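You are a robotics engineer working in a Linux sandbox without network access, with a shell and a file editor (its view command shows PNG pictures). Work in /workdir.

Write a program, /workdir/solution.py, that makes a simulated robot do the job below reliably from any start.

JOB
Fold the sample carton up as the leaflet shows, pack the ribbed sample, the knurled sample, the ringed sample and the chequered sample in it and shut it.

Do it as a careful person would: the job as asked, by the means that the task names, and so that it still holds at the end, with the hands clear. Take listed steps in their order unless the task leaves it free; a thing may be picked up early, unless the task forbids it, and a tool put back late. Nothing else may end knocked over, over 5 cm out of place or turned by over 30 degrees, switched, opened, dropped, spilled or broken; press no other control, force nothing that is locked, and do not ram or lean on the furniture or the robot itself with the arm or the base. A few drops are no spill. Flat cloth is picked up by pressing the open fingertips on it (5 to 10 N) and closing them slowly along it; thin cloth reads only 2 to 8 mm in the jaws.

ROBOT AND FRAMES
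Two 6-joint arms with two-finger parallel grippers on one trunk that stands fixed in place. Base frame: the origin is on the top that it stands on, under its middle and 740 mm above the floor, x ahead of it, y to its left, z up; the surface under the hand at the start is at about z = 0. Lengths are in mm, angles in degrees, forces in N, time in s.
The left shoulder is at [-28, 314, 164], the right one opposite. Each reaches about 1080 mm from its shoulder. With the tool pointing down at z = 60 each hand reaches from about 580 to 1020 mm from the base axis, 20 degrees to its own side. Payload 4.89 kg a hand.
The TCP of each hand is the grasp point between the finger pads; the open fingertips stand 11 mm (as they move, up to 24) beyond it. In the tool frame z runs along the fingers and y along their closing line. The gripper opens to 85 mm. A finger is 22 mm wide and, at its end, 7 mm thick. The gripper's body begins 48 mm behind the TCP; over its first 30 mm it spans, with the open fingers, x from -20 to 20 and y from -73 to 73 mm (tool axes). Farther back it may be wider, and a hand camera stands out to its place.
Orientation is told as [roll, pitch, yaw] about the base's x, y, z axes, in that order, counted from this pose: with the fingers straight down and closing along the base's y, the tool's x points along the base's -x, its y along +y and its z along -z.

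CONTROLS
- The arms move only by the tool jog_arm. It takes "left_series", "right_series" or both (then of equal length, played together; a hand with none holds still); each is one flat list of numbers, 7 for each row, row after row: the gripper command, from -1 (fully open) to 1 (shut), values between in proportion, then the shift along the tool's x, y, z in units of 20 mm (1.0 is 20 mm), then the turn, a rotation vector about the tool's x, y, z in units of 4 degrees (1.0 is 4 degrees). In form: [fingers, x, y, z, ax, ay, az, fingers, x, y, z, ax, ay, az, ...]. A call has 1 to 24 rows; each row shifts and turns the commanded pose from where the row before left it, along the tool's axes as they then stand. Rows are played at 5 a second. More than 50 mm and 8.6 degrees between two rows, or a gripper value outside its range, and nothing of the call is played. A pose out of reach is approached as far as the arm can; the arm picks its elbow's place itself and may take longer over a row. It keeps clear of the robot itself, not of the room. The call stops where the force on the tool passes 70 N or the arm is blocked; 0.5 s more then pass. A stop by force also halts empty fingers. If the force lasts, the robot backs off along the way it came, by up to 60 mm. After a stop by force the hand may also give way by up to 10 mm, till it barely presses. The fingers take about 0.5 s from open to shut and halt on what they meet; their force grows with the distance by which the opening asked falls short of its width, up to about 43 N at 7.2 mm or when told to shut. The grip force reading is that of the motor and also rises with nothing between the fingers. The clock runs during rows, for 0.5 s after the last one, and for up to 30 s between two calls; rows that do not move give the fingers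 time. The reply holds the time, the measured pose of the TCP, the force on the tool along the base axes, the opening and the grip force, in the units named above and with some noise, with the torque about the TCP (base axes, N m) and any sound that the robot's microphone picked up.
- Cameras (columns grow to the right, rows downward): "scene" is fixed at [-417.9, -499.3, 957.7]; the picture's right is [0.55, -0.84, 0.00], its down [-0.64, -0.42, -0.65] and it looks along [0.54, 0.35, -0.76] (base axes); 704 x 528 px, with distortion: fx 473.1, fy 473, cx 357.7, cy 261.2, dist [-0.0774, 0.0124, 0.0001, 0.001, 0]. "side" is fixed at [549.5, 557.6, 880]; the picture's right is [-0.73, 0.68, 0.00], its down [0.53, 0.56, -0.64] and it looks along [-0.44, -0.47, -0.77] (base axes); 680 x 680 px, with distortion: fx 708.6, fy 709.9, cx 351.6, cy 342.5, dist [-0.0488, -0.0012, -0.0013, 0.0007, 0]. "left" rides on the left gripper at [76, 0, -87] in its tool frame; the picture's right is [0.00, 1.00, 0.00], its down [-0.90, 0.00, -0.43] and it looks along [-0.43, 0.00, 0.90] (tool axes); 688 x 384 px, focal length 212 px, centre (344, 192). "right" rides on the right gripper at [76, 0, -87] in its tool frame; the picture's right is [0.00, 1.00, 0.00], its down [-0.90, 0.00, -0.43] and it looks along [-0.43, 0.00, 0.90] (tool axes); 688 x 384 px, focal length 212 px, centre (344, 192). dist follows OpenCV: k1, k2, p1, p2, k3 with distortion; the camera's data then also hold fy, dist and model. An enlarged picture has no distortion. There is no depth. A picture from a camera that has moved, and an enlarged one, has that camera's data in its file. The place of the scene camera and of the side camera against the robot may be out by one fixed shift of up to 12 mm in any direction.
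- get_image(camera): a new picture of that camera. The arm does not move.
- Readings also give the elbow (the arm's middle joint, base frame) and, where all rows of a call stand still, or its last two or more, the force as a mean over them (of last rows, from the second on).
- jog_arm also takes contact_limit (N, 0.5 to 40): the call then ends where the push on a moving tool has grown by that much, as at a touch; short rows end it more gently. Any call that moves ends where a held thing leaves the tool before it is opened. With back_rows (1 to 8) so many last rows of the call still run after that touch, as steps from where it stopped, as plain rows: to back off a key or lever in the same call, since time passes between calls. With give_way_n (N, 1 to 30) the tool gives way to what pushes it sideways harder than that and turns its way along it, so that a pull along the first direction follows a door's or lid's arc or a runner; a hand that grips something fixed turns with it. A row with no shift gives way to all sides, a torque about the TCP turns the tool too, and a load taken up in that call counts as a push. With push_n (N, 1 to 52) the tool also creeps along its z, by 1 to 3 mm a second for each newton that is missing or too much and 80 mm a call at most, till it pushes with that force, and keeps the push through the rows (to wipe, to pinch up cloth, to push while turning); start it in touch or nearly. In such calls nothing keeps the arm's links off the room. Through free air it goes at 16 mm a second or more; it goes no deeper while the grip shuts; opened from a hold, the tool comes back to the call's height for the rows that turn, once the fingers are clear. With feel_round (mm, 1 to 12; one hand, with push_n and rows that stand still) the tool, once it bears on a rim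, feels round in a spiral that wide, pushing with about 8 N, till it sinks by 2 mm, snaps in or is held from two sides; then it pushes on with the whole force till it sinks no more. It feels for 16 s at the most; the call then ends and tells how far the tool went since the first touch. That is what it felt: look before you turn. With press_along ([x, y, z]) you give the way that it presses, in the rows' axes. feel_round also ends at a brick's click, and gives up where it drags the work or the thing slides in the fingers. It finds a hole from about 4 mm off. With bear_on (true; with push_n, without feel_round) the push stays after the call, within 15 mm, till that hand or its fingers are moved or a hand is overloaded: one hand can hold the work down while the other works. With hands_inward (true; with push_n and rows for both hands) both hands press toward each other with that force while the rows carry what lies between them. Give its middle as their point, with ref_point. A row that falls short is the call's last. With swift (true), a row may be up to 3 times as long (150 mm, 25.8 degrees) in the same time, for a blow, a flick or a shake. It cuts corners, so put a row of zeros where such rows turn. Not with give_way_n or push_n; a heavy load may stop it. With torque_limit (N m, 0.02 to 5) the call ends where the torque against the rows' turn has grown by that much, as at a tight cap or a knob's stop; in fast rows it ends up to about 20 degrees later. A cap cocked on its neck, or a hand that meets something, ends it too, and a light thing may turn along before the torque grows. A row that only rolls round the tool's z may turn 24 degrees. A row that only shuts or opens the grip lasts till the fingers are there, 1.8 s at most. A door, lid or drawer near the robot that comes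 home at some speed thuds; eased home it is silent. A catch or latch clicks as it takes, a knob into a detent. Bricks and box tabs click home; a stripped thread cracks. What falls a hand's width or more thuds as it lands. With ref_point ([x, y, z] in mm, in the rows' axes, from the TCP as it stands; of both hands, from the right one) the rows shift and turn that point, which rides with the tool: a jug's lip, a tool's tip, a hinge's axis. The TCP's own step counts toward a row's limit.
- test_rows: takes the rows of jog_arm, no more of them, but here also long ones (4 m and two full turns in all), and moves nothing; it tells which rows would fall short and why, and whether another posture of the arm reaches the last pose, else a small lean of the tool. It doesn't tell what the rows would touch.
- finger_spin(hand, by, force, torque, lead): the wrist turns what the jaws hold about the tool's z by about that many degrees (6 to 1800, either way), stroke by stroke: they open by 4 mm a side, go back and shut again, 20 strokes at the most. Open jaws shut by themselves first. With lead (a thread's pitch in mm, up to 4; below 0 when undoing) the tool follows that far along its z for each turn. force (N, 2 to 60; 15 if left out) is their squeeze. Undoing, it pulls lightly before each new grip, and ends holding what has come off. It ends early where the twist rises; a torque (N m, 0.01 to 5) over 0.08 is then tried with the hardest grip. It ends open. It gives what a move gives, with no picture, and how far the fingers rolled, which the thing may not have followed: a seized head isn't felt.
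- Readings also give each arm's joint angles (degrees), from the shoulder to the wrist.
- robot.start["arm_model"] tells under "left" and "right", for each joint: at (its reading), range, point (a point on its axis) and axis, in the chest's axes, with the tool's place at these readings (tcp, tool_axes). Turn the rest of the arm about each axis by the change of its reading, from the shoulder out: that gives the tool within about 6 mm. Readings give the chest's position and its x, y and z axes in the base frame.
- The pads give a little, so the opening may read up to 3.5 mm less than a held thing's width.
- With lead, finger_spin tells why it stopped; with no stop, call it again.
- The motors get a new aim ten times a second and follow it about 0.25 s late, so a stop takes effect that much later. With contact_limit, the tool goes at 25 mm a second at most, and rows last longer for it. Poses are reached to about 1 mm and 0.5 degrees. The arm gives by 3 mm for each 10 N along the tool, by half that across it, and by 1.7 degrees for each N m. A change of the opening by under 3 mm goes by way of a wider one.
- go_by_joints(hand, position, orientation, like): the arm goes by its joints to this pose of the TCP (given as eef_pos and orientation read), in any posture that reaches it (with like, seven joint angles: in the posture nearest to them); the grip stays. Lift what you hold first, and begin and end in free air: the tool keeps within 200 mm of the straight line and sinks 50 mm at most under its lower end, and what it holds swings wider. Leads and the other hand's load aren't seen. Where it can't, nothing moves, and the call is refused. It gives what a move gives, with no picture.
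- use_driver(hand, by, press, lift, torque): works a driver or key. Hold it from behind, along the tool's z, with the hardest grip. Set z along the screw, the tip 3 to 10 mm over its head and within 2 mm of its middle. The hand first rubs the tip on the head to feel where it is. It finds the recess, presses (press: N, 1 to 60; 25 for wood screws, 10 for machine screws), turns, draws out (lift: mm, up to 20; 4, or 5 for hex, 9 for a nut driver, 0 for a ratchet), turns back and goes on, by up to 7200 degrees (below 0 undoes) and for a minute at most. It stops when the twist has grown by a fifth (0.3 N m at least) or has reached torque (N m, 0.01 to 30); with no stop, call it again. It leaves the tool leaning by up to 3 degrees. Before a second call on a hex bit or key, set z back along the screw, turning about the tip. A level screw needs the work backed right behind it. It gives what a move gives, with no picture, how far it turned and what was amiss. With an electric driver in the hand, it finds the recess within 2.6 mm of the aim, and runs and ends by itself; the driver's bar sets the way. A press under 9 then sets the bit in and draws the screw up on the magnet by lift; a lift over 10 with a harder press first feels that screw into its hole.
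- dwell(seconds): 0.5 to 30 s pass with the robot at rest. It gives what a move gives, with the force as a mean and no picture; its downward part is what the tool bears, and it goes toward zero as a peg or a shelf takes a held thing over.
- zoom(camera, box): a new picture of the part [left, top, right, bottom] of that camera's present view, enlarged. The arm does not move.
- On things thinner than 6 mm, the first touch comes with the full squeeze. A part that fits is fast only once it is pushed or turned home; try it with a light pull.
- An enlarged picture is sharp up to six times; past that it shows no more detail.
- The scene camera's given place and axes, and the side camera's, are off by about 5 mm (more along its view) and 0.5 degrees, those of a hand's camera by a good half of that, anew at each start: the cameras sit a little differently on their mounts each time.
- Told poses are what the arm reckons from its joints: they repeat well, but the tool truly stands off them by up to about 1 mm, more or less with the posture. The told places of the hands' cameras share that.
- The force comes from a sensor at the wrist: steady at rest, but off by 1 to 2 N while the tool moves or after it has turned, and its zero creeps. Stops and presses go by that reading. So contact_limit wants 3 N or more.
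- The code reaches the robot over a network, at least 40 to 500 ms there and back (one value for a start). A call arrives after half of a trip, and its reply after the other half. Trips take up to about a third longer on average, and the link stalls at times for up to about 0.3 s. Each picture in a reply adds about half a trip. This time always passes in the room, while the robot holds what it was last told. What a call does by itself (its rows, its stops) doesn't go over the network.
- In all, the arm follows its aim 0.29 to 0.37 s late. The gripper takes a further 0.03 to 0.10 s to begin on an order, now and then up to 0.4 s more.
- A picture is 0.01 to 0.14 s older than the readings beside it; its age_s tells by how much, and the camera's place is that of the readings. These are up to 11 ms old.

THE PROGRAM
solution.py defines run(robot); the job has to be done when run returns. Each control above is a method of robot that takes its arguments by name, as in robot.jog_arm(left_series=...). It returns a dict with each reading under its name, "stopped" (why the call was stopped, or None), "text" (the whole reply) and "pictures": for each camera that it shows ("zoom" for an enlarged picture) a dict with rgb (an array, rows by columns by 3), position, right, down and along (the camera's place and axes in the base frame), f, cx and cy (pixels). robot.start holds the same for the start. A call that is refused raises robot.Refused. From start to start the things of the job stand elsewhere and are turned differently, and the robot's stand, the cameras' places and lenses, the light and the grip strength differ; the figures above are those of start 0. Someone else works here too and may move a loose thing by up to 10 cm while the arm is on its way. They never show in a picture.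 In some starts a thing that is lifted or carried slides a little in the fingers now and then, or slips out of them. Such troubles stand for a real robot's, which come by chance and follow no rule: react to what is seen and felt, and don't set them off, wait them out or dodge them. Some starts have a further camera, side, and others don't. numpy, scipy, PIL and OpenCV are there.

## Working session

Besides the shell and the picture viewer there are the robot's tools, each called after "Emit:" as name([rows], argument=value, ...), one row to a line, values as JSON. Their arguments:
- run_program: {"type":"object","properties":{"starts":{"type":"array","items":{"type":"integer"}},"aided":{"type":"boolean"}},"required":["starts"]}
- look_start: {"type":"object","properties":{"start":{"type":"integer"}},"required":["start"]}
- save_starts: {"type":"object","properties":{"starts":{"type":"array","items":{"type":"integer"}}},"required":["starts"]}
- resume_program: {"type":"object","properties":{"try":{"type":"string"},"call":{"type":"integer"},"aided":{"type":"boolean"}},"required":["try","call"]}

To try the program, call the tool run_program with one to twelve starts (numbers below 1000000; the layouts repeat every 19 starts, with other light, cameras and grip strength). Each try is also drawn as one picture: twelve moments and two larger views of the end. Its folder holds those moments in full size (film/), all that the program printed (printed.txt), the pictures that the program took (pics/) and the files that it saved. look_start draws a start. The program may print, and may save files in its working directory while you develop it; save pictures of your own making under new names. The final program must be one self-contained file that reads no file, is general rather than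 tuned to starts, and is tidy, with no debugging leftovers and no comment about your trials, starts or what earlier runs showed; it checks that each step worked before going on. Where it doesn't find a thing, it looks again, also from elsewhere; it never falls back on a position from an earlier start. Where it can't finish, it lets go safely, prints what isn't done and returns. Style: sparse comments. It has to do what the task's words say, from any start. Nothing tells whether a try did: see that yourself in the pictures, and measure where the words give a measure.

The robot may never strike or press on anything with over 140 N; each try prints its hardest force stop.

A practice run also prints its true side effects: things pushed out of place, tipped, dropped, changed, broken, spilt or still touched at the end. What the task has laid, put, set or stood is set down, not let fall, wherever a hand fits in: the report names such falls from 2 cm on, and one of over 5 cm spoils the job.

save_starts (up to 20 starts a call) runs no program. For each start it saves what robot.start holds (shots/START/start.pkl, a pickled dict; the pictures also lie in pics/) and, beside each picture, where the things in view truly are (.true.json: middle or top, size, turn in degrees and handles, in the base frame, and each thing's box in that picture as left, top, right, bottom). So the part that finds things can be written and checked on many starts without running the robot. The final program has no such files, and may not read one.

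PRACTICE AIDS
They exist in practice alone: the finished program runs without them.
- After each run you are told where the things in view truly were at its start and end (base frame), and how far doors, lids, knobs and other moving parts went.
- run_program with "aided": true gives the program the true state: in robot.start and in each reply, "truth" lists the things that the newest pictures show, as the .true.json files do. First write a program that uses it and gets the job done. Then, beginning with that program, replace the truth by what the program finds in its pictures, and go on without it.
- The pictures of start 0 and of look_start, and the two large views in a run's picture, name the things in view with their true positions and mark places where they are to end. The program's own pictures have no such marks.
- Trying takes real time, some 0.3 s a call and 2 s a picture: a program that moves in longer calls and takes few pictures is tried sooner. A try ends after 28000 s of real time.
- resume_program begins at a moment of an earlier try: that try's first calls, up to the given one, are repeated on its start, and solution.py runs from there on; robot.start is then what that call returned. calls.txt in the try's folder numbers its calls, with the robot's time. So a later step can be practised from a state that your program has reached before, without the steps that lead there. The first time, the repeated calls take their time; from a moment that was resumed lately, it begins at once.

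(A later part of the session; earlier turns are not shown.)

```bash
cd /workdir && cat lib0.py kin.py core.py model.py
```

```text
"""Folds the sample carton with two hands, packs the four samples in it and shuts it."""
import math
import re
from collections import Counter
from contextlib import suppress
from functools import cached_property, partial

import cv2
import numpy as np
from scipy import ndimage
from scipy.sparse import csr_matrix
from scipy.sparse.csgraph import dijkstra
from scipy.spatial import cKDTree
from scipy.spatial.transform import Rotation as Rot

X, Y, Z = np.eye(3)
SIDE = {'left': 1., 'right': -1.}
OTHER = {'left': 'right', 'right': 'left'}


class Failed(Exception):
    pass


def V(*a):
    return np.array(a, float)


def unit(a):
    return a / np.linalg.norm(a, axis=-1, keepdims=True)


def dot(a, b):
    return (a * b).sum(-1)


def cs(a):
    return math.cos(math.radians(a)), math.sin(math.radians(a))


def level(a):
    return V(*cs(a), 0)


def rv(axis, deg):
    return cv2.Rodrigues(unit(axis) * math.radians(deg))[0]


def tool(cam, toward=X, tilt=0.):
    """Fingers down with the camera on the side cam, then the wrist leant toward a level direction."""
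    return rv(np.cross(Z, toward), tilt) @ np.stack([cam, np.cross(cam, Z), -Z], 1)


# The arms

LIMITS = np.array([[-170, 170], [-95, 112], [2, 164], [-66, 273], [-170, 170], [-175, 175]], float)


def arm_ik(h, P, R):
    """Elbow-up joint angles (N, 6), a reach mask and the link points for TCP poses."""
    s = SIDE[h]
    foot = V(60, 420 * s, 164)
    z = R[:, :, 2]
    w = P - z * 242
    r = np.hypot(w[:, 0] - foot[0], w[:, 1] - foot[1])
    a = np.arctan2(w[:, 1] - foot[1], w[:, 0] - foot[0]) + s * np.arcsin(134 / np.maximum(r, 135))
    d = np.stack([np.cos(a), np.sin(a), 0 * a], 1)
    n = np.stack([-d[:, 1], d[:, 0], 0 * a], 1)
    a5 = np.cross(z, n)
    a5 /= np.maximum(np.linalg.norm(a5, axis=1), 1e-6)[:, None]
    w1 = w - a5 * 100
    x, y = dot(w1 - foot, d), w1[:, 2] - foot[2]
    c = (x * x + y * y - 425 ** 2 - 392 ** 2) / (2 * 425 * 392)
    ok = (r > 136) & (abs(c) < 1)
    c = np.clip(c, -1, 1)
    q3 = np.arccos(c)
    q2 = np.arctan2(x, y) - np.arctan2(392 * np.sin(q3), 425 + 392 * c)
    q4 = q2 + q3 + np.pi / 2 - np.arctan2(dot(a5, d), a5[:, 2])
    q5 = np.arccos(np.clip(-s * dot(z, n), -1, 1))
    q6 = -s * np.arctan2(dot(R[:, :, 1], a5), -dot(R[:, :, 0], a5))
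    q = np.degrees(np.stack([-s * a, q2, q3, q4, q5, q6], 1))
    q[:, 0] = (q[:, 0] + 180) % 360 - 180
    q[:, 3] = (q[:, 3] + 76) % 360 - 76
    elbow = foot + 425 * (d * np.sin(q2)[:, None] + Z * np.cos(q2)[:, None])
    return q, ok, (foot + 0 * w, -s * n, elbow, w1, w, a5)


def arm_fk(h, q):
    s = SIDE[h]
    q1, q2, q3, q4, q5, q6 = np.radians(q).T[:, :, None]
    d = X * np.cos(q1) - Y * s * np.sin(q1)
    m = s * np.cross(d, Z)
    along = lambda a: d * np.sin(a) + Z * np.cos(a)
    a5 = along(q2 + q3 + np.pi / 2 - q4)
    z = m * np.cos(q5) + along(q2 + q3 + np.pi - q4) * np.sin(q5)
    x = -a5 * np.cos(q6) + s * np.cross(z, a5) * np.sin(q6)
    P = V(60, 420 * s, 164) + 425 * along(q2) + 392 * along(q2 + q3) + 134 * m + 100 * a5 + 242 * z
    return P, np.stack([x, np.cross(z, x), z], 2)


def tip_z(w):
    return np.interp(w, [0, 20, 42, 65, 85], [24, 23.6, 21.7, 17.3, 11])


def hand_balls(w):
    t, f, B = tip_z(w), w / 85, []
    for s in (-1, 1):
        B += [[0, s * (w / 2 + 2), t - 10, 11], [0, s * (w / 2 + 2), t - 26, 12], [0, s * (w / 2 + 17), t - 50, 17],
              [0, s * (39 + 27 * f), -45 - 18 * f, 15], [0, s * (53 + 11 * f), -64 - 21 * f, 14]]
    B += [[0, 0, -62, 20], [0, 22, -82, 22], [0, -22, -82, 22], [0, 0, -120, 39], [0, 0, -150, 39],
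          [-43, 0, -103, 23], [78, 0, -102, 22], [52, 0, -117, 14]]
    return np.array(B, float)


def chain(a, b, r, n):
    t = np.linspace(0, 1, n)[:, None]
    c = a[..., None, :] + (b - a)[..., None, :] * t
    return np.concatenate([c, np.full(c.shape[:-1] + (1,), r)], -1).astype(np.float32)


class Arm:
    """An arm at N poses, as rows of balls (x, y, z, radius)."""

    def __init__(self, h, P, R, w=0.):
        P, R = np.reshape(P, (-1, 3)), np.reshape(R, (-1, 3, 3))
        self.q, self.ok, (foot, m, e, w1, wc, a5) = arm_ik(h, P, R)
        z = R[:, :, 2]
        H = np.stack([hand_balls(x) for x in w]) if np.ndim(w) else hand_balls(w)[None]
        c = H[..., :3] @ R.transpose(0, 2, 1) + P[:, None]
        self.hand = np.concatenate([c, H[..., 3:] + 0 * c[..., :1]], -1).astype(np.float32)
        cat = lambda *a: np.concatenate(a, 1)
        self.root = cat(chain(foot - Z * 130, foot + Z * 15, 68, 4), chain(foot + m * 50, foot + m * 150, 74, 3),
                        chain(foot + m * 138, e + m * 138, 66, 9)[:, 1:])
        self.fore = cat(chain(e + m * 150, e + m * 75, 98, 1), chain(e + m * 75, e, 70, 2), chain(e + m * 7, w1 - m * 134, 55, 10)[:, 1:])
        self.wrist = cat(chain(w1 - m * 140, w1, 43, 4), chain(w1 + a5 * 45, wc, 43, 2), chain(wc - z * 20, wc + z * 65, 41, 3))
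        self.end = cat(self.wrist, self.hand)
        self.all = cat(self.root, self.fore, self.end)

    def room(self):
        """Millimetres to spare from the arm's own limits and links, the mast, the table and the wall behind it."""
        joints = np.minimum(self.q - LIMITS[:, 0], LIMITS[:, 1] - self.q).min(1)
        bent = np.minimum(self.q[:, 4], 180 - self.q[:, 4]) - 15
        r = np.min([4 * joints, 4 * bent, gap(self.end, self.root) - 25, gap(self.hand, self.fore) - 13,
                    gap(self.all[:, 7:], MAST), (self.wrist[..., 2] - self.wrist[..., 3]).min(1) - 10,
                    665 - (self.all[..., 0] + self.all[..., 3]).max(1)], 0)
        return np.where(self.ok, r, -200)


def gap(A, B):
    a, b = A[..., :3], np.swapaxes(B[..., :3], -1, -2)
    d2 = (a * a).sum(-1)[..., None] + (b * b).sum(-2)[..., None, :] - 2 * (a @ b)
    return (np.sqrt(np.maximum(d2, 0)) - A[..., 3:] - B[..., None, :, 3]).min((-1, -2))


def apart(A, B):
    """Room between the two arms; their thick links want more of it."""
    return np.min([gap(A.all, B.all), gap(A.end, B.all[:, :28]) - 12, gap(A.all[:, :28], B.end) - 12], 0)


MAST = np.vstack([chain(V(0, 0, 20), V(0, 0, 70), 47, 2), chain(V(-90, 0, 108), V(50, 0, 108), 32, 6),
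                  chain(V(0, 0, 120), V(-150, 0, 770), 25, 20), [(-120, 0, 830, 80)]])


def block_gap(B, block):
    """Distance of balls to a block (x, y, yaw, half length, half depth, height, run of its sloping front)."""
    x, y, yaw, hl, hd, top, run = block
    c, s = math.cos(math.radians(yaw)), math.sin(math.radians(yaw))
    dx, dy = B[..., 0] - x, B[..., 1] - y
    a, b, z = dx * c + dy * s, dy * c - dx * s, B[..., 2]
    out = np.maximum(abs(b) - hd, z - top)
    out = np.maximum(out, (z * run - (b + hd) * top) / math.hypot(top, run))
    side = abs(a) - hl
    d = np.where((out > 0) & (side > 0), np.hypot(out, side), np.maximum(out, side))
    return (d - B[..., 3]).min(-1)


def tip_corner(R, way):
    """From the middle of the shut fingertips to their corner that leads along way."""
    return sum(R[:, i] * half * np.clip(200 * (R[:, i] @ way), -1, 1) for i, half in ((0, 11), (1, 6.5)))


class Path:
    """Fingertip places, tool axes and openings."""

    def __init__(self, steps):
        steps = list(steps)
        if not steps:
            raise Failed('the fingers find no room')
        self.tip, self.R, self.w = (np.array(x, float) for x in zip(*steps))

    def __len__(self):
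        return len(self.w)

    def __iter__(self):
        return zip(self.tip, self.R, self.w)

    def __getitem__(self, i):
        return Path([(self.tip[k], self.R[k], self.w[k]) for k in np.atleast_1d(np.arange(len(self))[i])])

    def __add__(self, other):
        return Path([*self, *other])

    def shifted(self, d):
        return Path(zip(self.tip + d, self.R, self.w))

    def placed(self, at):
        return Path(zip(to_base(at, self.tip), rv(Z, at[2]) @ self.R, self.w))

    def opened(self, w):
        """The same poses of the wrist with another opening."""
        return Path(zip(self.tcp + self.R[:, :, 2] * tip_z(w), self.R, np.full(len(self), w)))

    def few(self, n):
        return self[np.unique(np.linspace(0, len(self) - 1, n).astype(int))]

    @property
    def tcp(self):
        return self.tip - self.R[:, :, 2] * tip_z(self.w)[:, None]

    def arm(self, h):
        return Arm(h, self.tcp, self.R, self.w)

    def dense(self, step=45., turn=8.):
        out = [next(iter(self))]
        for (p, R, w), (q, Q, v) in zip(self, list(self)[1:]):
            r = Rot.from_matrix(R.T @ Q).as_rotvec()
            far = np.linalg.norm(q - Q[:, 2] * tip_z(v) - p + R[:, 2] * tip_z(w))
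            n = max(1, math.ceil(far / step), math.ceil(np.degrees(np.linalg.norm(r)) / turn))
            out += [(p + (q - p) * k / n, R @ cv2.Rodrigues(r * k / n)[0], w + (v - w) * k / n) for k in range(1, n + 1)]
        return Path(out)

    def rows(self):
        P, R, out = self.tcp, self.R, []
        for k in range(1, len(self)):
            out += [np.clip(1 - 2 * self.w[k] / 85, -1, 1), *(R[k - 1].T @ (P[k] - P[k - 1]) / 20),
                    *(Rot.from_matrix(R[k - 1].T @ R[k]).as_rotvec(degrees=True) / 4)]
        return [float(x) for x in out]


def pose(tip, R, w=0.):
    return Path([(tip, R, w)])


def joined(paths):
    return Path(step for path in paths for step in path)


def evened(paths):
    """The paths of both hands, the shorter one waiting at its end."""
    n = max(map(len, paths.values()))
    return {h: p[np.minimum(np.arange(n), len(p) - 1)] for h, p in paths.items()}


class Hands:
    """Plays paths and keeps track of where the hands were told to be."""

    def __init__(self, robot):
        self.robot, self.last, self.clicks = robot, robot.start, 0
        self.at = {h: self.read(h, self.width(h)) for h in SIDE}

    def read(self, h, w=None):
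        w = self.at[h].w[0] if w is None else w
        R = Rot.from_euler('xyz', self.last[h + '_orientation'], degrees=True).as_matrix() * (-1, 1, -1)
        return pose(V(*self.last[h + '_eef_pos']) + R[:, 2] * tip_z(w), R, w)

    def force(self, h):
        return V(*self.last[h + '_wrist_force'])

    def width(self, h):
        return self.last[h + '_grip_width']

    def play(self, paths, step=45., carrying=False, **options):
        """Runs the paths; tells why if the robot stopped on the way."""
        for _ in range(60):
            paths = evened({h: (self.at[h] + p).dense(step) for h, p in paths.items()})
            n = max(map(len, paths.values()))
            self.last = self.robot.jog_arm(**{h + '_series': p[:25].rows() for h, p in paths.items()}, **options)
            self.clicks += str(self.last.get('heard')).count('click')
            stop = self.last['stopped']
            row = re.search(r'row (\d+)', stop or '')
            done = min(n - 1, int(row[1]) if row else 24)
            for h, p in paths.items():
                off = np.linalg.norm(self.read(h, p.w[done]).tip - p.tip[done])
                slack = (4 if h + ' hand out of reach' in self.last['text'] else 14) + np.linalg.norm(self.force(h)) / 2
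                if not stop and 'push_n' not in options and off > slack:
                    stop = 'the %s arm fell short' % h
            for h, p in paths.items():
                self.at[h] = self.read(h, p.w[done]) if stop or 'push_n' in options else p[done]
            # Card that springs off a pushing finger counts as a lost load; that is no reason to end.
            if stop and (carrying or 'left the tool' not in stop):
                return stop
            if not stop and done == n - 1:
                return None
            paths = {h: p[done + (not stop):] for h, p in paths.items()}
        return 'the hands make no headway'

    def possible(self, paths):
        rows = {h + '_series': p.few(25).rows() for h, p in paths.items()}
        try:
            return 'fall short' not in self.robot.test_rows(**rows)['text']
        except self.robot.Refused:
            return True

    def must(self, paths, **options):
        stop = self.play(paths, **options)
        if stop:
            raise Failed(stop)

    def grip(self, h, w):
        self.must({h: self.at[h].opened(w)[[0, 0, 0]]})

    def dwell(self, seconds):
        self.last = self.robot.dwell(seconds=seconds)


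# The carton, in a frame at the middle of its base: u along x, v along y toward the front wall

def mirrored(half):
    return half + [(-u, v) for u, v in half[::-1]]


def blank():
    """Each panel of the flat blank: parent, a point on its crease, the way out from there, outline."""
    P = {'base': (None, None, None, mirrored([(81.5, -86.5), (81.5, 86.5)])),
         'front': ('base', (0, 86.5), Y, mirrored([(82, 86.5), (82, 138)])),
         'top': ('front', (0, 138), Y, mirrored([(79, 138), (79, 145.5)])),
         'inner': ('top', (0, 145.5), Y, mirrored([(78, 145.5), (76, 192.7)])),
         'back': ('base', (0, -86.5), -Y, mirrored([(81, -137.5), (81, -86.5)])),
         'lid': ('back', (0, -137.5), -Y, mirrored([(76.5, -300.5), (76.5, -137.5)])),
         'flap': ('lid', (0, -300.5), -Y, mirrored([(60, -344), (71, -300.5)]))}
    for s in (1, -1):
        P['side', s] = 'base', (81.5 * s, 0), X * s, [(u * s, v) for u, v in ((81.5, -83), (131.5, -83), (131.5, 83), (81.5, 83))]
        P['wing', s] = 'lid', (76.5 * s, 0), X * s, [
            (u * s, v) for u, v in ((76.5, -294), (119.5, -277), (119.5, -190), (107, -167), (90, -149), (76.5, -142))]
        for t in (1, -1):
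            P['ear', s, t] = ('side', s), (0, 83 * t), Y * t, [
                (u * s, v * t) for u, v in ((84, 83), (130, 83), (130, 121), (120.5, 141.5), (84, 141.5))]
    return P


PANELS = blank()
DOUBLE_WALL = {'front': 90, 'top': 80, 'inner': 100, **{('side', s): 89.5 for s in (1, -1)},
               **{('ear', s, t): 90 if t > 0 else 85 for s in (1, -1) for t in (1, -1)}}
LID = 'lid', 'flap', ('wing', 1), ('wing', -1)
SHUT = {'back': 88, 'lid': 93, 'flap': 86, ('wing', 1): 92, ('wing', -1): 92}


class Shape:
    """The carton in its own frame with its creases at the given angles."""

    def __init__(self, folds):
        self.folds, self.T = folds, {}
        for name, (parent, crease, out, _) in PANELS.items():
            R, t = self.T[parent] if parent else (np.eye(3), 0 * Z)
            if folds.get(name):
                c, Q = V(*crease, 1.5), rv(V(out[1], -out[0], 0), folds[name])
                R, t = R @ Q, R @ (c - Q @ c) + t
            self.T[name] = R, t

    @cached_property
    def raised(self):
        return [name for name, panel in PANELS.items() if self.points(name, panel[3])[:, 2].max() > 4]

    @cached_property
    def rim(self):
        rim = []
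        for name, panel in PANELS.items():
            corners = self.points(name, panel[3])
            for a, b in zip(corners, np.roll(corners, 1, 0)):
                rim += list(np.linspace(a, b, 1 + int(np.linalg.norm(a - b) / 25), endpoint=False))
        # A flat panel may lie under the mast's foot, but not the lid once its edges stand up.
        if 'flap' in self.raised:
            rim += list(self.points('lid', [(u, v) for u in (-76, -25, 25, 76) for v in (-140, -180, -220, -260)], 5))
        return np.array(rim)

    @cached_property
    def tall(self):
        return self.rim[self.rim[:, 2] > 85][::2]

    def frames(self, at):
        """The axes and origins of all panels in the base frame."""
        R, t = (np.array(x) for x in zip(*self.T.values()))
        return rv(Z, at[2]) @ R, to_base(at, t)

    def points(self, name, uv, z=1.5):
        R, t = self.T[name]
        return np.c_[uv, np.full(len(uv), z)] @ R.T + t

    def __getitem__(self, name):
        return self.folds.get(name, 0)

    def but(self, changes):
        return Shape({**self.folds, **changes})

    def gap(self, balls, names=None):
        """Distance of rows of balls to the named panels, else to the raised ones."""
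        d = np.full(len(balls), 99.)
        for name in names or self.raised:
            (R, t), uv = self.T[name], np.array(PANELS[name][3])
            p = (balls[..., :3] - t) @ R
            off = p - np.clip(p, [*uv.min(0), 0], [*uv.max(0), 3])
            d = np.minimum(d, (np.linalg.norm(off, axis=-1) - balls[..., 3]).min(-1))
        return d


def to_base(at, p):
    return p @ rv(Z, at[2]).T + V(at[0], at[1], 0)


def to_carton(at, p):
    q = np.array(p, float)
    q[..., :3] = (q[..., :3] - V(at[0], at[1], 0)) @ rv(Z, at[2])
    return q
```

```bash
cd /workdir && cat ops.py act.py
```

```text
def pry_path(hinge, out, depth, R, over=0., top=52):
    """A shut finger bears on a flat panel's edge, takes it up by friction and lets it go."""
    arc = [(a, depth - over) for a in (0, 1, 3, 7, 12, *range(17, top, 7), top, top)] + [(top, depth + 8), (top * .6, depth + 16)]
    back = -tip_corner(R, -out - Z)
    return Path((hinge + (out * cs(a)[0] + Z * cs(a)[1]) * r + (out * cs(a)[1] - Z * cs(a)[0]) * 1.3 + back, R, 0.)
                for a, r in arc)


def fold_path(hinge, out, depth, R, top):
    """The finger gets under the raised edge and pushes the panel over to the angle top."""
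    reach = depth - 12
    points = [out * (depth + 8) + Z * 2]
    for a in (18, 26, 34, 43, 53, 65, 78):
        points.append(out * (depth * cs(a)[0] + 1.5 * cs(a)[1]) + Z * np.clip(depth * cs(a)[1] - 13, 2, reach))
    for a in np.linspace(90, top, 8):
        points.append((out * cs(a)[0] + Z * cs(a)[1]) * reach + (out * cs(a)[1] - Z * cs(a)[0]) * 1.5)
    return Path((hinge + p - tip_corner(R, -out - Z), R, 0.) for p in points)


def ear_path(s, t, cam, lean, start):
    """The nearly shut fingers take an ear like a fork and turn it round its hinge."""
    def step(a, w=4.5, z=27., aside=0.):
        d = Y * t * cs(a)[0] - X * s * cs(a)[1]
        tilt = lean @ d
        return V(s * (81.5 + aside), t * 83, z) + d * (50 - .35 * tilt), tool(d * cam, d, tilt), w
    return Path([step(start, 44, 62, 4), step(start, 44, 27, 4), step(start + 1, 20, 27, 2), step(start + 5)] +
                [step(a) for a in [*np.linspace(start + 5, 156, 21), *[156] * 8, *np.linspace(156, 94, 9)]] +
                [step(90, 30), step(90, 30), step(90, 30, 65)])


def front_edge(u):
    return 47.2 if abs(u) < 12 else 50.2


def stand_path(u, R):
    """The finger's side takes up the lifted edge of the three front panels, which bend at their foot."""
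    chord = 59 + front_edge(u)
    arc = [(0, chord + 8, 0)] + [(a, chord - np.interp(a, [0, 18], [2, 3]), 4) for a in (3, 4, 6, 9, 12, 16, 20, 25, 30, 35, 40, 46, 52, 58, 58, 58)]
    arc += [(50, chord, 8), (35, chord + 6, 12), (25, chord + 16, 12)]
    return Path((V(u, 86.5 + r * cs(a)[0], max(1.5, r * cs(a)[1] - sink)) - tip_corner(R, -Y - Z), R, 0.) for a, r, sink in arc)


def roll_path(u, R):
    """A finger rolls the raised front panels over the ears; the two fingers then close on the double wall."""
    way = lambda a: Y * cs(a)[0] + Z * cs(a)[1]
    steps = [(165 + front_edge(u), 2, 0), (161 + front_edge(u), 2, 0)]
    for b in (32, 39, 46, 53, 60, 70, 80, *range(90, 163, 8), 163, 164, 165, 166, 167, 168, *range(176, 217, 8)):
        foot, top = np.interp(b, [32, 122], [16, 90]), np.interp(b, [32, 122, 162, 192], [4, 12, 52, 80])
        r = np.interp(b, [90, 114, 162, 164, 168, 216], [front_edge(u), 18, 18, 37, 32, 30])
        _, v, z = V(0, 86.5, 1.5) + way(foot) * 51.5 + way(foot + top) * 7.5 + way(b) * r + way(b - 90) * 1.5
        w = np.interp(b, [164, 168], [0, 50])
        steps.append((v + np.interp(b, [90, 130], [12.5, 6.5]) + w / 2, max(2, z - np.interp(b, [90, 114], [19, 0])), w))
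    steps += [(83, z, w) for z, w in ((31, 48), (27, 46), (23, 44), (20, 40), (19, 30), (19, 18), *[(19, 8.5)] * 4)]
    return Path((V(u, v, z - tip_corner(R, -Z)[2]), R, w) for v, z, w in steps)


def gather_path(u, R, front):
    """The open fingers straddle a rolled wall that has sprung back, push it upright and close on it."""
    steps = [(88.5 + 51.5 * cs(a)[0], max(3, 56 * cs(a)[1] - 11), 85) for a in np.linspace(min(front, 89), 89, 8)]
    steps = [(steps[0][0] + 12, z, 85) for z in (70, steps[0][1])] + steps
    steps += [(89.5, z, w) for z, w in ((46, 64), (46, 45), (42, 39), (33, 33), (26, 29), (20, 26), (19, 21), (19, 15))]
    return Path((V(u, v - w / 2, z - tip_corner(R, -Z)[2]), R, w) for v, z, w in steps + [(87.25, 19, 8.5)] * 4)


def on_lid(p, back, lid, flap=0.):
    """Where a point of the flat blank beyond the back crease gets to with the creases at these angles."""
    for v, a in ((-300.5, flap), (-137.5, lid), (-86.5, back)):
        p = V(0, v, 1.5) + rv(-X, a) @ (p - V(0, v, 1.5))
    return p


def lift_path(s, cam, first, last, back, lid):
    """A pinch on a wing, which pivots between the pads, swings the lid and the back wall up."""
    def step(a, lean, w=0., off=0.):
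        R = tool(Y * cam, Y, lean)
        return on_lid(V(s * 74, -240, 34), min(a, 90), lid + max(0, a - 90)) + R[:, 2] * (9 - off), R, w
    up = [step(*x) for x in np.linspace((back, first), (92, last), 20)]
    down = [step(92 - a, last - a) for a in (0, 0, 7, 14, 21, 28, 35)]
    return Path([step(back, first, 30, 40), step(back, first, 30), *[step(back, first)] * 3, *up, *down,
                 *[step(57, last - 35, 30)] * 3, step(57, last - 35, 30, 45)])


def lid_pose(u, R, lid):
    """One open finger bears on the lid; the other comes to stand behind the back wall."""
    ahead = R[:, 1] * np.sign(R[1, 1])
    r = np.interp(lid, [0, 30, 68, 90], [141, 70, 69, 64])
    return pose(on_lid(V(u, -137.5 - r, 0), 90, lid) - ahead * np.interp(lid, [0, 15, 55, 68, 90], [45, 41.5, 41.5, 39, 35])
                - tip_corner(R * (1, 0, 1), Y - Z), R, 70.)


def shut_path(u, R, back):
    ahead = R[:, 1] * np.sign(R[1, 1])
    behind = Path((on_lid(V(u, -300.5, 0), a, 0) + R[:, 2] * 22 - ahead * 47.5, R, 70.) for a in np.linspace(max(19, back - 9), 88, 10))
    return sum((lid_pose(u, R, a) for a in range(0, 57, 4)), behind)


def tuck_pose(u, R, lid, flap):
    return pose(on_lid(V(u, -322, 0), 90, lid, flap) - tip_corner(R, -Y - Z), R)


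BASE_SPOTS = [(u, v, 3) for u in (-45, 0, 45) for v in (-62, -30, 0, 30, 62)]
LID_SPOTS = [(u, v, 3) for u in (-40, 0, 40) for v in (-160, -200, -240, -275)]
WALL_SPOTS = [(u, 84, 54.5) for u in (-55, -28, 0, 28, 55)]


def flat_spots(shape):
    front = [(u, v, 3) for u in (-50, 0, 50) for v in (115, 172)]
    return BASE_SPOTS + LID_SPOTS + ([] if 'inner' in shape.raised else front)


def panel_task(shape, name, depth, top, along, spots):
    _, crease, out, _ = PANELS[name]
    edge, ways = abs(np.cross(Z, out)), []
    for x in along:
        hinge = V(*crease, 1.5) + edge * x
        near = [s for s in spots if abs(V(*s) @ edge - x) <= 75]
        for cam in (1, -1):
            for tilt in (0, 15, -15, 30, -30):
                R = tool(out * cam, edge, tilt)
                path = pry_path(hinge, out, depth, R)[0].shifted(out * 8 + Z * 4) + fold_path(hinge, out, depth, R, top)
                ways.append(dict(cost=abs(tilt), path=path, spots=near, args=(hinge, out, depth, R), top=top))
    return Task(name, ways, [shape] + [shape.but({name: a}) for a in (12, 50, 90, 120, top)])


def side_task(shape, name):
    return panel_task(shape, name, 50, 153, (0, 30, -30, 60, -60), BASE_SPOTS)


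def wing_task(shape, name):
    return panel_task(shape, name, 43, 158, (-232, -208, -256), LID_SPOTS)


def flap_task(shape, name):
    return panel_task(shape, name, 43, 102, (0, 30, -30), LID_SPOTS)


def ear_task(shape, name):
    _, s, t = name
    leans = [V(x, y, 0) for x in (0, 15, 30, -15) for y in (0, 15, -15, 30, -30)]
    ways = [dict(cost=np.linalg.norm(lean), path=ear_path(s, t, cam, lean, shape[name] + 3), spots=flat_spots(shape))
            for cam in (1, -1) for lean in leans]
    return Task(name, ways, [shape] + [shape.but({name: a, ('side', s): 88}) for a in (45, 90, 125, 156)])


def stand_task(shape, name):
    ways = [dict(cost=10 * (u == 0), path=stand_path(u, R)[0].shifted(Z * 2.7) + stand_path(u, R), args=(u, R),
                 spots=[s for s in BASE_SPOTS if abs(s[0] - u) < 50])
            for u in (0, 42, -42) for R in (tool(Y), tool(-Y))]
    return Task(name, ways, [shape.but({'front': a, 'top': b, 'inner': b}) for a, b in ((0, 0), (0, 3), (10, 12), (25, 12), (50, 10))])


def roll_task(shape, name):
    presses = [pose(V(u, 81.5 - 8 * max(0, R[1, 2]), 64) - tip_corner(R, -Z), R)
               for u in (0, 28, -28, 52, -52) for R, tilt in HOLDS if tilt < 40]
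    sprung = shape['front'] > 75 or shape['top'] + shape['inner'] > 85
    spots = [s for s in BASE_SPOTS if s[1] <= 0] + (LID_SPOTS if sprung else [])
    ways = [dict(cost=abs(tilt), path=path, spots=spots, stay=path[-1])
            for u in (0, 42, -42) for cam in (1, -1) for tilt in (0, 15, -15, 30, -30) for R in [tool(X * cam, X, tilt)]
            for path in [gather_path(u, R, shape['front']) if sprung else roll_path(u, R)]]
    stages = ((45, 50, 65), (90, 50, 65)) if sprung else ((15, 0, 0), (45, 10, 10), (90, 15, 15), (90, 70, 20))
    shapes = [shape.but({'front': a, 'top': b, 'inner': c}) for a, b, c in stages]
    return Task(name, ways, shapes, presses, [45 * abs(p.R[0, 1, 2]) + 8 * abs(p.R[0, 0, 2]) for p in presses])


def lift_task(shape, name, spots=BASE_SPOTS + WALL_SPOTS):
    ways = [dict(cost=abs(first) + abs(last - 40), path=lift_path(s, cam, first, last, shape['back'], shape['lid']), spots=spots)
            for s in (1, -1) for cam in (1, -1) for first in (0, -15, 15, 30) for last in (40, 48)]
    return Task(name, ways, [shape.but({'back': a}) for a in np.linspace(shape['back'], 92, 6)])


def shut_task(shape, name):
    leans = (0, 15, -15, 30, -30)
    tucks = [(u, rv(Y, aside) @ tool(Y * cam, Y, ahead)) for u in (0, 25, -25) for cam in (1, -1) for ahead in (12, 25) for aside in leans]
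    then = [tuck_pose(u, R, 68, 25).shifted(Y * 38 + Z * 8) + tuck_pose(u, R, 68, 53) + tuck_pose(u, R, 79, 102) for u, R in tucks]
    ways = [dict(cost=abs(aside), path=shut_path(u, R, min(50, shape['back'])), spots=WALL_SPOTS, args=(u, R), stay=lid_pose(u, R, 68) + lid_pose(u, R, 90))
            for u in (0, 25, -25) for cam in (1, -1) for aside in leans[:3] for R in [rv(Y, aside) @ tool(X * cam, -Y, 28)]]
    shapes = [shape.but({'back': a, 'lid': b, 'flap': 38}) for a, b in ((shape['back'], 0), (70, 0), (90, 0), (90, 25), (90, 35), (90, 43), (90, 50), (90, 57))]
    return Task(name, ways, shapes, then, [-15 * R[2, 2] ** 2 for _, R in tucks], tucks)


SLOTS = [(V(41, 2, 3), Y), (V(-41, -9, 3), Y), (V(11, -52, 3), X), (V(-11, 45, 3), X)]


def sample_pose(foot, across, tilt):
    """The fingers shut on a sample that stands at foot, closing along across."""
    cam = np.cross(across, Z)
    R = tool(cam, cam, tilt)
    return pose(foot + Z * (3.5 - tip_corner(R, -Z)[2]) - cam * tilt / 7, R, 46.)


PARK = {h: pose(V(400, 540 * s, 310), tool(-X)) for h, s in SIDE.items()}
SWERVES = [(high, level(a) * d + Z * z) for high, d, z in (
    (85, 0, 0), (85, 45, 0), (85, 100, 0), (170, 0, 0), (85, 90, 140), (265, 0, 0), (265, 80, 0), (345, 0, 0))
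    for a in range(0, 360 if d else 1, 45)]


class Cell(Hands):
    """Takes the hands past each other, the carton and the things on the table."""

    def __init__(self, robot):
        super().__init__(robot)
        self.blocks, self.shape = [], Shape({})
        self.holder = self.loaded = self.place = self.picked = None
        self.wary = 0

    def free(self, A, blocks=None):
        return np.min([A.room(), A.hand[:, 0, 0] + 85] + [block_gap(A.all, b) for b in blocks or self.blocks], 0)

    def room(self, h, path, other=None, place=None, loaded=False):
        A = path.arm(h)
        r = [self.free(A)]
        if other is not None:
            r.append(apart(A, other.arm(OTHER[h])) - self.wary)
        if place is not None:
            # A raised lid stands less exactly than the walls do, and gets twice the room.
            tall = len(self.shape.tall) > 0
            clear = self.shape.gap(to_carton(place, A.all[:, 4:] if tall else A.end)) + 6
            r += [clear, clear / (1 + tall)]
        if loaded:
            load = np.c_[path.tip + Z * 8, np.full(len(path), 30)][:, None]
            r += [self.shape.gap(to_carton(place, load)), gap(load, MAST), gap(load, A.root)]
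        return np.min(r, 0)

    def route(self, h, a, b, high, swerve):
        a1, b1 = (p.shifted(Z * max(0, high - p.tip[0, 2])) for p in (a, b))
        q = (a1 + b1).arm(h).q
        n = 2 + int(abs(q[1] - q[0]).max() / 7) + 3 * swerve.any()
        P, R = arm_fk(h, np.linspace(q[0], q[1], n))
        w = np.linspace(a.w[0], b.w[0], n)
        tip = P + R[:, :, 2] * tip_z(w)[:, None] + np.sin(np.linspace(0, np.pi, n))[:, None] * swerve
        tip[:, 0], tip[:, 2] = np.minimum(tip[:, 0], 530), np.maximum(tip[:, 2], high)
        return (a + a1 + Path(zip(tip, R, w))[1:] + b).dense()

    def best_route(self, h, a, b, *around):
        best = None
        for high, swerve in SWERVES:
            path = self.route(h, a, b, high, swerve)
            r = self.room(h, path, *around)
            gone = np.r_[0, np.cumsum(np.linalg.norm(np.diff(path.tip, axis=0), axis=1))]
            grace = np.maximum(12 - r[0] - gone / 12, (12 - r[-1] - (gone[-1] - gone) / 12) * (r[-1] > 0))
            score = (r + np.maximum(grace, 0)).min()
            if best is None or score > best[0]:
                best = score, path
            if score >= 10 or r[-1] < 0:
                break
        return best

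    def legs(self, goals):
        """How the hands get to their goals: together if that is clear, else in turn, else by way of their rest."""
        options = []
        if len(goals) == 2:
            routes = {h: self.best_route(h, self.at[h], g, None, self.place, h == self.loaded) for h, g in goals.items()}
            paths = evened({h: p for h, (_, p) in routes.items()})
            A, B = (p.arm(h) for h, p in paths.items())
            abreast = apart(A, B)
            lagged = min(abreast.min(), gap(A.all[1:], B.all[:-1]).min(), gap(A.all[:-1], B.all[1:]).min()) - 10 - self.wary
            lagged += max(0, 22 - min(abreast[0], abreast[-1]))
            options.append((min(lagged, *(s for s, _ in routes.values())), [paths]))
        moves, known = list(goals.items()), {}
        rests = [r for r in ([], ['left'], ['right'], ['left', 'right'], ['right', 'left']) if {*r} <= {*goals} - {self.loaded}]
        for order in ([(h, PARK[h]) for h in rest] + moves[::k] for rest in rests for k in (1, -1)):
            if options and options[-1][0] >= 8:
                break
            at, steps, score = dict(self.at), [], 99
            for h, g in order:
                key = id(at[h]), id(g), id(at[OTHER[h]])
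                s, path = known[key] = known.get(key) or self.best_route(h, at[h], g, at[OTHER[h]], self.place, h == self.loaded)
                at[h], score = g, min(score, s)
                steps.append({h: path})
            options.append((score, steps))
        score, steps = max(options, key=lambda o: o[0])
        if score < -3 - self.wary:
            raise Failed('there is no clear way for the arms')
        return steps

    def arrange(self, goals):
        """Takes the hands to their goals, with more room each time that the robot finds a leg too tight."""
        try:
            for self.wary in (0, 15, 35):
                if all(self.travel(paths) for paths in self.legs(goals)):
                    return
        finally:
            self.wary = 0
        raise Failed('the arms would not get through')

    def travel(self, paths):
        if not self.possible(paths):
            return False
        stop = self.play({h: p[1:] + p[-1] for h, p in paths.items()}, carrying=bool(self.loaded))
        if stop and 'fell short' in stop:
            reached = {h: np.linalg.norm(p.tip - self.at[h].tip, axis=1).argmin() for h, p in paths.items()}
            self.play({h: p[reached[h]::-1] for h, p in paths.items()})
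        elif stop:
            raise Failed(stop)
        for h in paths:
            self.at[h] = self.read(h)
        return not stop

    def lower(self, goals):
        self.must({h: g.shifted(Z * 22) for h, g in goals.items()}, step=22)
        self.must({h: g[[0, 0]] for h, g in goals.items()}, step=5, contact_limit=12)

    def hold(self, h, force):
        spot, self.holder = self.at[h].tip[0], h
        self.must({h: self.at[h][[0] * 8]}, push_n=force, bear_on=True, press_along=(-self.at[h].R[0, 2]).tolist())
        if abs(self.at[h].tip[0, 2] - spot[2] + 5) > 10:
            raise Failed('the holding finger is not on the carton')

    def release(self):
        h, self.holder = self.holder, None
        if h:
            self.play({h: self.at[h].shifted(Z * 12 - self.at[h].R[0, :, 2] * 20)}, step=12)
            self.at[h] = self.read(h)

    def set_down(self):
        """Lowers the sample till it is borne, and lets go of it."""
        h, at = self.loaded, self.at[self.loaded]
        stop = self.play({h: at.shifted(Z * (-2 - at.tip[0, 2] - tip_corner(at.R[0], -Z)[2]))}, step=2, contact_limit=3, carrying=True)
        if stop and 'fell short' in stop and self.at[h].tip[0, 2] > 20:
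            raise Failed('the sample cannot be set down here')
        self.loaded = None
        self.play({h: self.at[h].shifted(Z * .5).opened(54)[[0, 0, 0]]})
        self.play({h: self.at[h].shifted(Z * 75)}, step=25)

    def retreat(self):
        """Lets go of whatever the hands touch; the holder goes last."""
        if self.loaded and self.width(self.loaded) > self.at[self.loaded].w[0] + 3:
            with suppress(Failed):
                self.arrange({self.loaded: self.picked.shifted(Z * 62)})
            self.set_down()
        for h in sorted(SIDE, key=lambda h: h == self.holder):
            at = self.at[h] = self.read(h)
            if at.tip[0, 2] < 180:
                if 1.5 < self.width(h) < 60 and h != self.holder:
                    at = at.opened(max(34, self.width(h) + 10))
                    self.play({h: at[[0, 0, 0]]})
                if self.play({h: at.shifted(-at.R[0, :, 2] * 65)}, step=15):
                    self.play({h: self.at[h].shifted(Z * 55)}, step=15)
                self.at[h] = self.read(h)
        self.holder = self.loaded = None

    def bear(self, h, start, out, push):
        """Feels for the table and then a panel's edge near start; tells their offset and how far the hand gives."""
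        near = start.shifted(out * 8)
        idle, dz = self.force(h), 0.
        for _ in range(4):
            dz -= 1.8
            self.must({h: near.shifted(Z * dz)[[0, 0]]}, step=1.1)
            felt = (self.force(h) - idle)[2]
            if felt > 2:
                break
        dz += felt / 3.5 + .2
        self.must({h: near.shifted(Z * dz)})
        self.play({h: start.shifted(Z * dz - out * 6)}, step=2, contact_limit=3)
        felt = 0.
        for _ in range(4):
            self.must({h: self.at[h].shifted(out * (felt - push) / 3.8)[[0, 0]]})
            felt = (self.force(h) - idle) @ out
            if felt > .8 * push:
                break
        offset = self.at[h].tip[0] - start.tip[0] + out * felt / 4
        if felt < push / 2 or abs(offset @ out) > 8:
            raise Failed('the edge is not felt where it was seen')
        return offset, felt / 4
```

```bash
cd /workdir && cat plan.py
```

```text
POSTS = ((0, 0, 47, 4, 75), (0, 0, 80, 70, 150), (-25, 0, 55, 150, 400), (60, 420, 84, 4, 400), (60, -420, 84, 4, 400),
         (159, 307, 74, 100, 400))
HOLDS = [(tool(level(cam), level(way), tilt), tilt) for tilt in (0, 15, 30, 42) for way in range(0, 360 if tilt else 1, 45)
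         for cam in range(0, 360, 90)]
BEHIND_TIPS = [i for i in range(18) if i not in (0, 5)]


class Holds:
    """The ways a shut finger can press on the given spots without meeting a raised panel."""

    def __init__(self, spots, shapes):
        holds = [(V(*s) - Z * tip_corner(R, -Z)[2], R, 0., k, tilt) for k, s in enumerate(spots) for R, tilt in HOLDS
                 if tilt < 40 or s[2] > 3]
        hands = Path(x[:3] for x in holds).arm('left').hand
        free = np.min([s.gap(hands[:, BEHIND_TIPS]) - 6 for s in shapes] + [s.gap(hands + (0, 0, 8, 0)) for s in shapes], 0) > 4
        holds = [x for x, ok in zip(holds, free) if ok]
        self.spots, self.poses, self.balls = spots, Path(x[:3] for x in holds), hands[free]
        self.spot, self.tilt = np.array([x[3:] for x in holds]).T


class Task:
    """One fold: the paths that would do it, the spots that hold the carton meanwhile, the shapes it goes through."""

    def __init__(self, name, ways, shapes, then=(), then_costs=(), then_args=()):
        self.name, self.shapes, self.then, self.then_costs, self.then_args = name, shapes, then, then_costs, then_args
        self.tall = np.vstack([s.tall for s in shapes])
        self.then_keys = then and joined(then)
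        self.ways = sorted(ways, key=lambda w: w['cost'])
        for k, w in enumerate(self.ways):
            w.update(keys=w['path'].dense(60, 25).few(12), name=(name, k))
        self.keys = joined(w['keys'] for w in self.ways)
        self.cuts = np.cumsum([0] + [len(w['keys']) for w in self.ways])
        self.holds = Holds(sorted({s for w in self.ways for s in w['spots']}), shapes)

    def off_lid(self, balls, at):
        """How far the tall parts of the carton keep off rows of balls."""
        if not len(self.tall):
            return np.full(len(balls), 99.)
        return gap(balls, np.c_[to_base(at, self.tall), np.full(len(self.tall), 4)])

    def partners(self, way):
        """The holds that suit a way and keep clear of its hand."""
        if 'partners' not in way:
            i = np.flatnonzero(np.isin(self.holds.spot, [self.holds.spots.index(s) for s in way['spots']]))
            for hand in way['keys'].arm('left').hand:
                i = i[gap(self.holds.balls[i], hand) > 3]
            way['partners'] = i
        return way['partners']


class Packing:
    """The grips on a sample that stands at the height z, and the poses that set it into the free slots."""

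    def __init__(self, name, z, shape, slots):
        self.name, self.shapes = name, [shape]
        tilts = 0, 15, -15, 30, -30
        self.grips = joined(sample_pose(Z * z, level(90 * k), tilt) for tilt in tilts for k in range(4))
        self.puts = joined(sample_pose(p, across * s, tilt) for tilt in tilts for p, across in slots for s in (1, -1))
        grip_tilt, put_tilt = np.repeat(tilts, 4), np.repeat(tilts, 2 * len(slots))
        self.slant, self.clear = abs(grip_tilt[:, None] - put_tilt), shape.gap(self.puts.opened(54).arm('left').hand) > 0
        self.cost = 4 * self.slant + abs(put_tilt) / 2 + np.arange(len(put_tilt)) // 2 % len(slots) * 3


def pinches(shape):
    """The ways the open fingers can straddle a raised wall to take the carton along."""
    walls = [(X * s * 82.5, Y) for s in (1, -1) if shape['side', s] > 70]
    if shape['inner'] > 80 and shape['front'] > 80:
        walls.append((Y * 83, X))
    grips = Path((p + along * d + Z * 28, tool(along * cam, along, tilt), 36.)
                 for p, along in walls for d in (0, 32, -32) for cam in (1, -1) for tilt in (0, 15, -15, 30, -30))
    return grips[shape.gap(grips.arm('left').hand) > 0]


class Planner(Cell):
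    """Chooses where the carton is to lie for a fold, which hand folds and how the other holds it down."""

    def __init__(self, robot):
        super().__init__(robot)
        self.tried, self.samples, self.setbacks = Counter(), {}, 0

    def carton_room(self, shape, at):
        """How far the carton, at each of these places, keeps off the things and posts around it."""
        at = np.reshape(at, (-1, 3))
        xy = (shape.rim[:, 0] + 1j * shape.rim[:, 1]) * np.exp(1j * np.radians(at[:, 2:])) + at[:, :1] + 1j * at[:, 1:2]
        z = shape.rim[:, 2]
        balls = np.stack([xy.real, xy.imag, z + 0 * xy.real, 0 * xy.real], -1).astype(np.float32)
        d = [block_gap(balls, b) for b in self.blocks] + [at[:, 0] - 5, 450 - xy.imag.max(1)]
        d += [abs(xy[:, (z > low) & (z < high)] - x - 1j * y).min(1, initial=999) - r for x, y, r, low, high in POSTS]
        return np.min(d, 0)

    def slides(self, a, b):
        n = 2 + int(max(np.hypot(*(b - a)[:2]) / 10, abs(b - a)[2] / 2))
        room = self.carton_room(self.shape, np.linspace(a, b, n))
        return room.min() >= min(7, room[0] - .5)

    def places(self, margin, fine):
        """The places that the carton can be slid to, nearest first, and the place before each on its way."""
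        cell = V(20, 20, 7.5) / fine
        steps = np.mgrid[-17 * fine:17 * fine + 1, -19 * fine:19 * fine + 1, -20 * fine:20 * fine + 1].reshape(3, -1).T
        steps = steps[(steps[:, 2] == 0) | bool(self.shape.raised)]
        steps = steps[np.linalg.norm(steps, axis=1).argsort()]
        grid = self.place + steps * cell
        keep = ((grid > (10, -40, -110)) & (grid < (340, 340, 60))).all(1) | ~steps.any(1)
        grid, steps = grid[keep], steps[keep]
        room = np.concatenate([self.carton_room(self.shape, g) for g in np.array_split(grid, 20)])
        keep = room >= np.minimum(margin, room[0] - .5 + np.linalg.norm(steps * cell, axis=1) / 12)
        grid, steps = grid[keep], steps[keep]
        a, b = cKDTree(steps).query_pairs(1.8, output_type='ndarray').T
        cost = np.linalg.norm((grid[a] - grid[b]) * (1, 1, 1.5), axis=1)
        far, before = dijkstra(csr_matrix((cost, (a, b)), (len(grid),) * 2), False, 0, True)
        order = far.argsort()[:np.isfinite(far).sum()]
        return grid, order[steps[order, 2] % 2 == 0], before

    def fit(self, task, at, need, cross):
        """The cheapest pair of way and hold with that much room, at one place of the carton."""
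        found = []
        for W, H in (('left', 'right'), ('right', 'left')):
            A = task.keys.placed(at).arm(W)
            room = np.minimum.reduceat(np.minimum(self.free(A), task.off_lid(A.root[:, 4:10], at)), task.cuts[:-1])
            B = None
            for k in np.flatnonzero(room >= need):
                way, rows = task.ways[k], slice(task.cuts[k], task.cuts[k + 1])
                if abs(np.diff(A.q[rows], axis=0)).max() > 120 or self.tried[way['name'], W] > 1:
                    continue
                if task.then and self.follow(task, way, W, at)[0] < need:
                    continue
                if B is None:
                    B = task.holds.poses.placed(at).arm(H)
                    held = np.min([self.free(B), gap(B.end, B.root) - 34, B.hand[:, 0, 0] + 53, task.off_lid(B.all[:, 4:-18], at)], 0)
                    cost = abs(B.q - PARK[H].arm(H).q).max(1) / 8 + task.holds.tilt / 3
                i = task.partners(way)
                crossed = (B.hand[:, -4, 1] - A.hand[rows, -4, 1].mean()) * SIDE[W]
                i = i[(held[i] >= need) & (crossed[i] < cross)]
                r = np.minimum(held[i], room[k])
                for balls in A.all[rows]:
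                    r = np.minimum(r, gap(B.all[i], balls))
                    i, r = i[r >= need], r[r >= need]
                if len(i):
                    c = cost[i] + way['cost'] - 1.5 * np.minimum(r, 25) + abs(A.q[rows][0] - PARK[W].arm(W).q).max() / 8
                    c += np.clip(crossed[i] + 60, 0, 250) / 3 + 40 * self.tried[way['name'], W]
                    j = c.argmin()
                    found.append((c[j], task, W, way, task.holds.poses[i[j]], r[j]))
                    if sum(f[2] == W for f in found) >= 4:
                        break
        for f in sorted(found, key=lambda f: f[0])[:3]:
            if self.reachable({f[2]: f[3]['path'][0].placed(at), OTHER[f[2]]: f[4].placed(at)}):
                return f

    def fit_sample(self, task, at, need, _):
        """The cheapest hand, grip and slot with that much room, at one place of the carton."""
        found, samples = [], self.samples_with(at)
        picks, puts = task.grips.opened(64).placed(samples.pop(task.name)), task.puts.opened(54).placed(at)
        others = [(x, y, yaw, 23, 23, z + 18, 0) for x, y, yaw, z in samples.values()]
        # Where room is short, the sample may come down on one edge first.
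        pairs = task.clear & (task.slant <= 15 * (need < 8))
        for h in SIDE:
            A, B, rest = picks.arm(h), puts.arm(h), PARK[OTHER[h]].arm(OTHER[h])
            close = np.min([self.shape.gap(to_carton(at, A.end))] + [block_gap(A.hand, b) for b in others], 0)
            room = np.min([self.free(A, self.blocks[:1]), apart(A, rest), 15 + 2 * close - 99 * (close < 0), self.past_lid(A, at)], 0)
            room = np.minimum(room[:, None], np.min([self.free(B), apart(B, rest), self.past_lid(B, at)], 0))
            cost = task.cost - 2 * np.minimum(room, 25) + abs(A.q[:, None] - B.q).max(2) / 12
            found += [(cost[i, j] + 30 * self.tried[task.name, h, i], h, i, j) for i, j in np.argwhere(pairs & (room >= need))]
        for cost, h, i, j in sorted(found)[:4]:
            a, b = picks[i].shifted(Z * 62), puts[j].shifted(Z * 75)
            if min(self.best_route(h, a, b, PARK[OTHER[h]], at, True)[0], self.best_route(h, PARK[h], a, PARK[OTHER[h]], at)[0]) > 4:
                return cost, task, h, i, j

    def past_lid(self, A, at):
        """How far the hand keeps off the raised lid on its way down to these poses."""
        return np.min([self.shape.gap(to_carton(at, A.all[:, 4:] + (0, 0, z, 0)), LID) for z in (0, 25, 50, 75)], 0) - 6

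    def samples_with(self, place):
        """Where the samples stand (x, y, yaw, z) once the carton, with those in it, is at this place."""
        samples = dict(self.samples)
        for name, (x, y, yaw, z) in self.samples.items():
            p = to_carton(self.place, V(x, y, z))
            if abs(p[:2]).max() < 75:
                samples[name] = V(*to_base(place, p)[:2], yaw + place[2] - self.place[2], z)
        return samples

    def follow(self, task, way, W, at):
        """The best second part of a task for the hand that held the carton, and its room."""
        H = OTHER[W]
        B, stay = task.then_keys.placed(at).arm(H), way['stay'].placed(at).arm(W).all
        room = [self.free(B), task.off_lid(B.root[:, 4:10], at)] + [gap(B.all, balls) for balls in stay]
        room = np.min(room, 0).reshape(len(task.then), -1).min(1)
        turn = abs(B.q - self.at[H].arm(H).q).max(1).reshape(len(task.then), -1)[:, 0]
        return room.max(), (turn / 20 - np.minimum(room, 22) + 3 * np.maximum(6 - room, 0) + task.then_costs).argsort()

    def reachable(self, goals):
        return any(all(self.best_route(h, PARK[h], goals[h], other)[0] > 6 for h, other in ((a, PARK[b]), (b, goals[a])))
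                   for a, b in (('left', 'right'), ('right', 'left')))

    def plan(self, tasks, fit, moves):
        """The nearest place of the carton at which one of the tasks can be done, and the way there."""
        more, maps = 6 * min(2, self.setbacks), {(2, 0): (self.place[None], [0], None)}
        for need, cross, most, kind in ((max(2, 8 + more - 3 * moves), 60 + 50 * moves, 1, (2, 0)), (14 + more, 40, 260, (9, 1)),
                                        (7, 60, 600, (9, 1)), (4, 140, 600, (9, 1)), (4, 500, 2500, (1, 2)), (0, 500, 1200, (1, 1))):
            grid, order, before = maps[kind] = maps.get(kind) or self.places(*kind)
            fits = np.array([np.min([self.carton_room(s, grid[order]) for s in t.shapes], 0) > kind[0] + 1 for t in tasks])
            for k in np.flatnonzero(fits.any(0))[:most]:
                found = [f for f in (fit(t, grid[order[k]], need, cross) for t, ok in zip(tasks, fits[:, k]) if ok) if f]
                if found:
                    way = [order[k]]
                    while way[0]:
                        way.insert(0, before[way[0]])
                    return min(found, key=lambda f: f[0])[1:], grid[way]
        raise Failed('the arms cannot get at the %s' % (tasks[0].name,))

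    def straighten(self, way):
        """The same way of the carton in few legs and even steps."""
        out, i = [way[0]], 0
        while i < len(way) - 1:
            j = max(j for j in range(i + 1, len(way)) if j == i + 1 or self.slides(way[i], way[j]))
            n = 1 + int(max(np.hypot(*(way[j] - way[i])[:2]) / 14, abs(way[j] - way[i])[2] / 3))
            out += list(np.linspace(way[i], way[j], n + 1)[1:])
            i = j
        return out

    def grip_for(self, way):
        """The hand and grip that take the carton farthest along its way, and how far."""
        grips = pinches(self.shape) if self.shape.raised else Holds(BASE_SPOTS, [self.shape]).poses
        found = []
        for h in SIDE:
            arms = [grips.placed(at).arm(h) for at in way]
            parked = PARK[OTHER[h]].arm(OTHER[h])
            room = np.array([np.min([self.free(A), apart(A, parked), self.shape.gap(to_carton(at, A.root[:, 4:10]))], 0)
                             for A, at in zip(arms, way)])
            smooth = abs(np.diff([A.q for A in [arms[0]] + arms], axis=0)).max(2) < 40
            good = np.cumprod((room > 6) & smooth, 0)
            cost = -99 * good.sum(0) - np.minimum(np.where(good, room, 99).min(0), 25) - 60 * grips.R[:, 2, 2] ** 2
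            cost += abs(arms[0].q - self.at[h].arm(h).q).max(1) / 10
            if not self.shape.raised:
                cost += np.linalg.norm(grips.tip[:, :2], axis=1) / 2
            found += [(cost[i], h, grips[i], good[:, i].sum()) for i in cost.argsort()[:6]]
        for _, h, grip, n in sorted(found, key=lambda f: f[0]):
            if n > 1 and self.best_route(h, PARK[h], grip.placed(self.place), PARK[OTHER[h]])[0] > 4:
                return h, grip, n
        raise Failed('no hand can move the carton')
```

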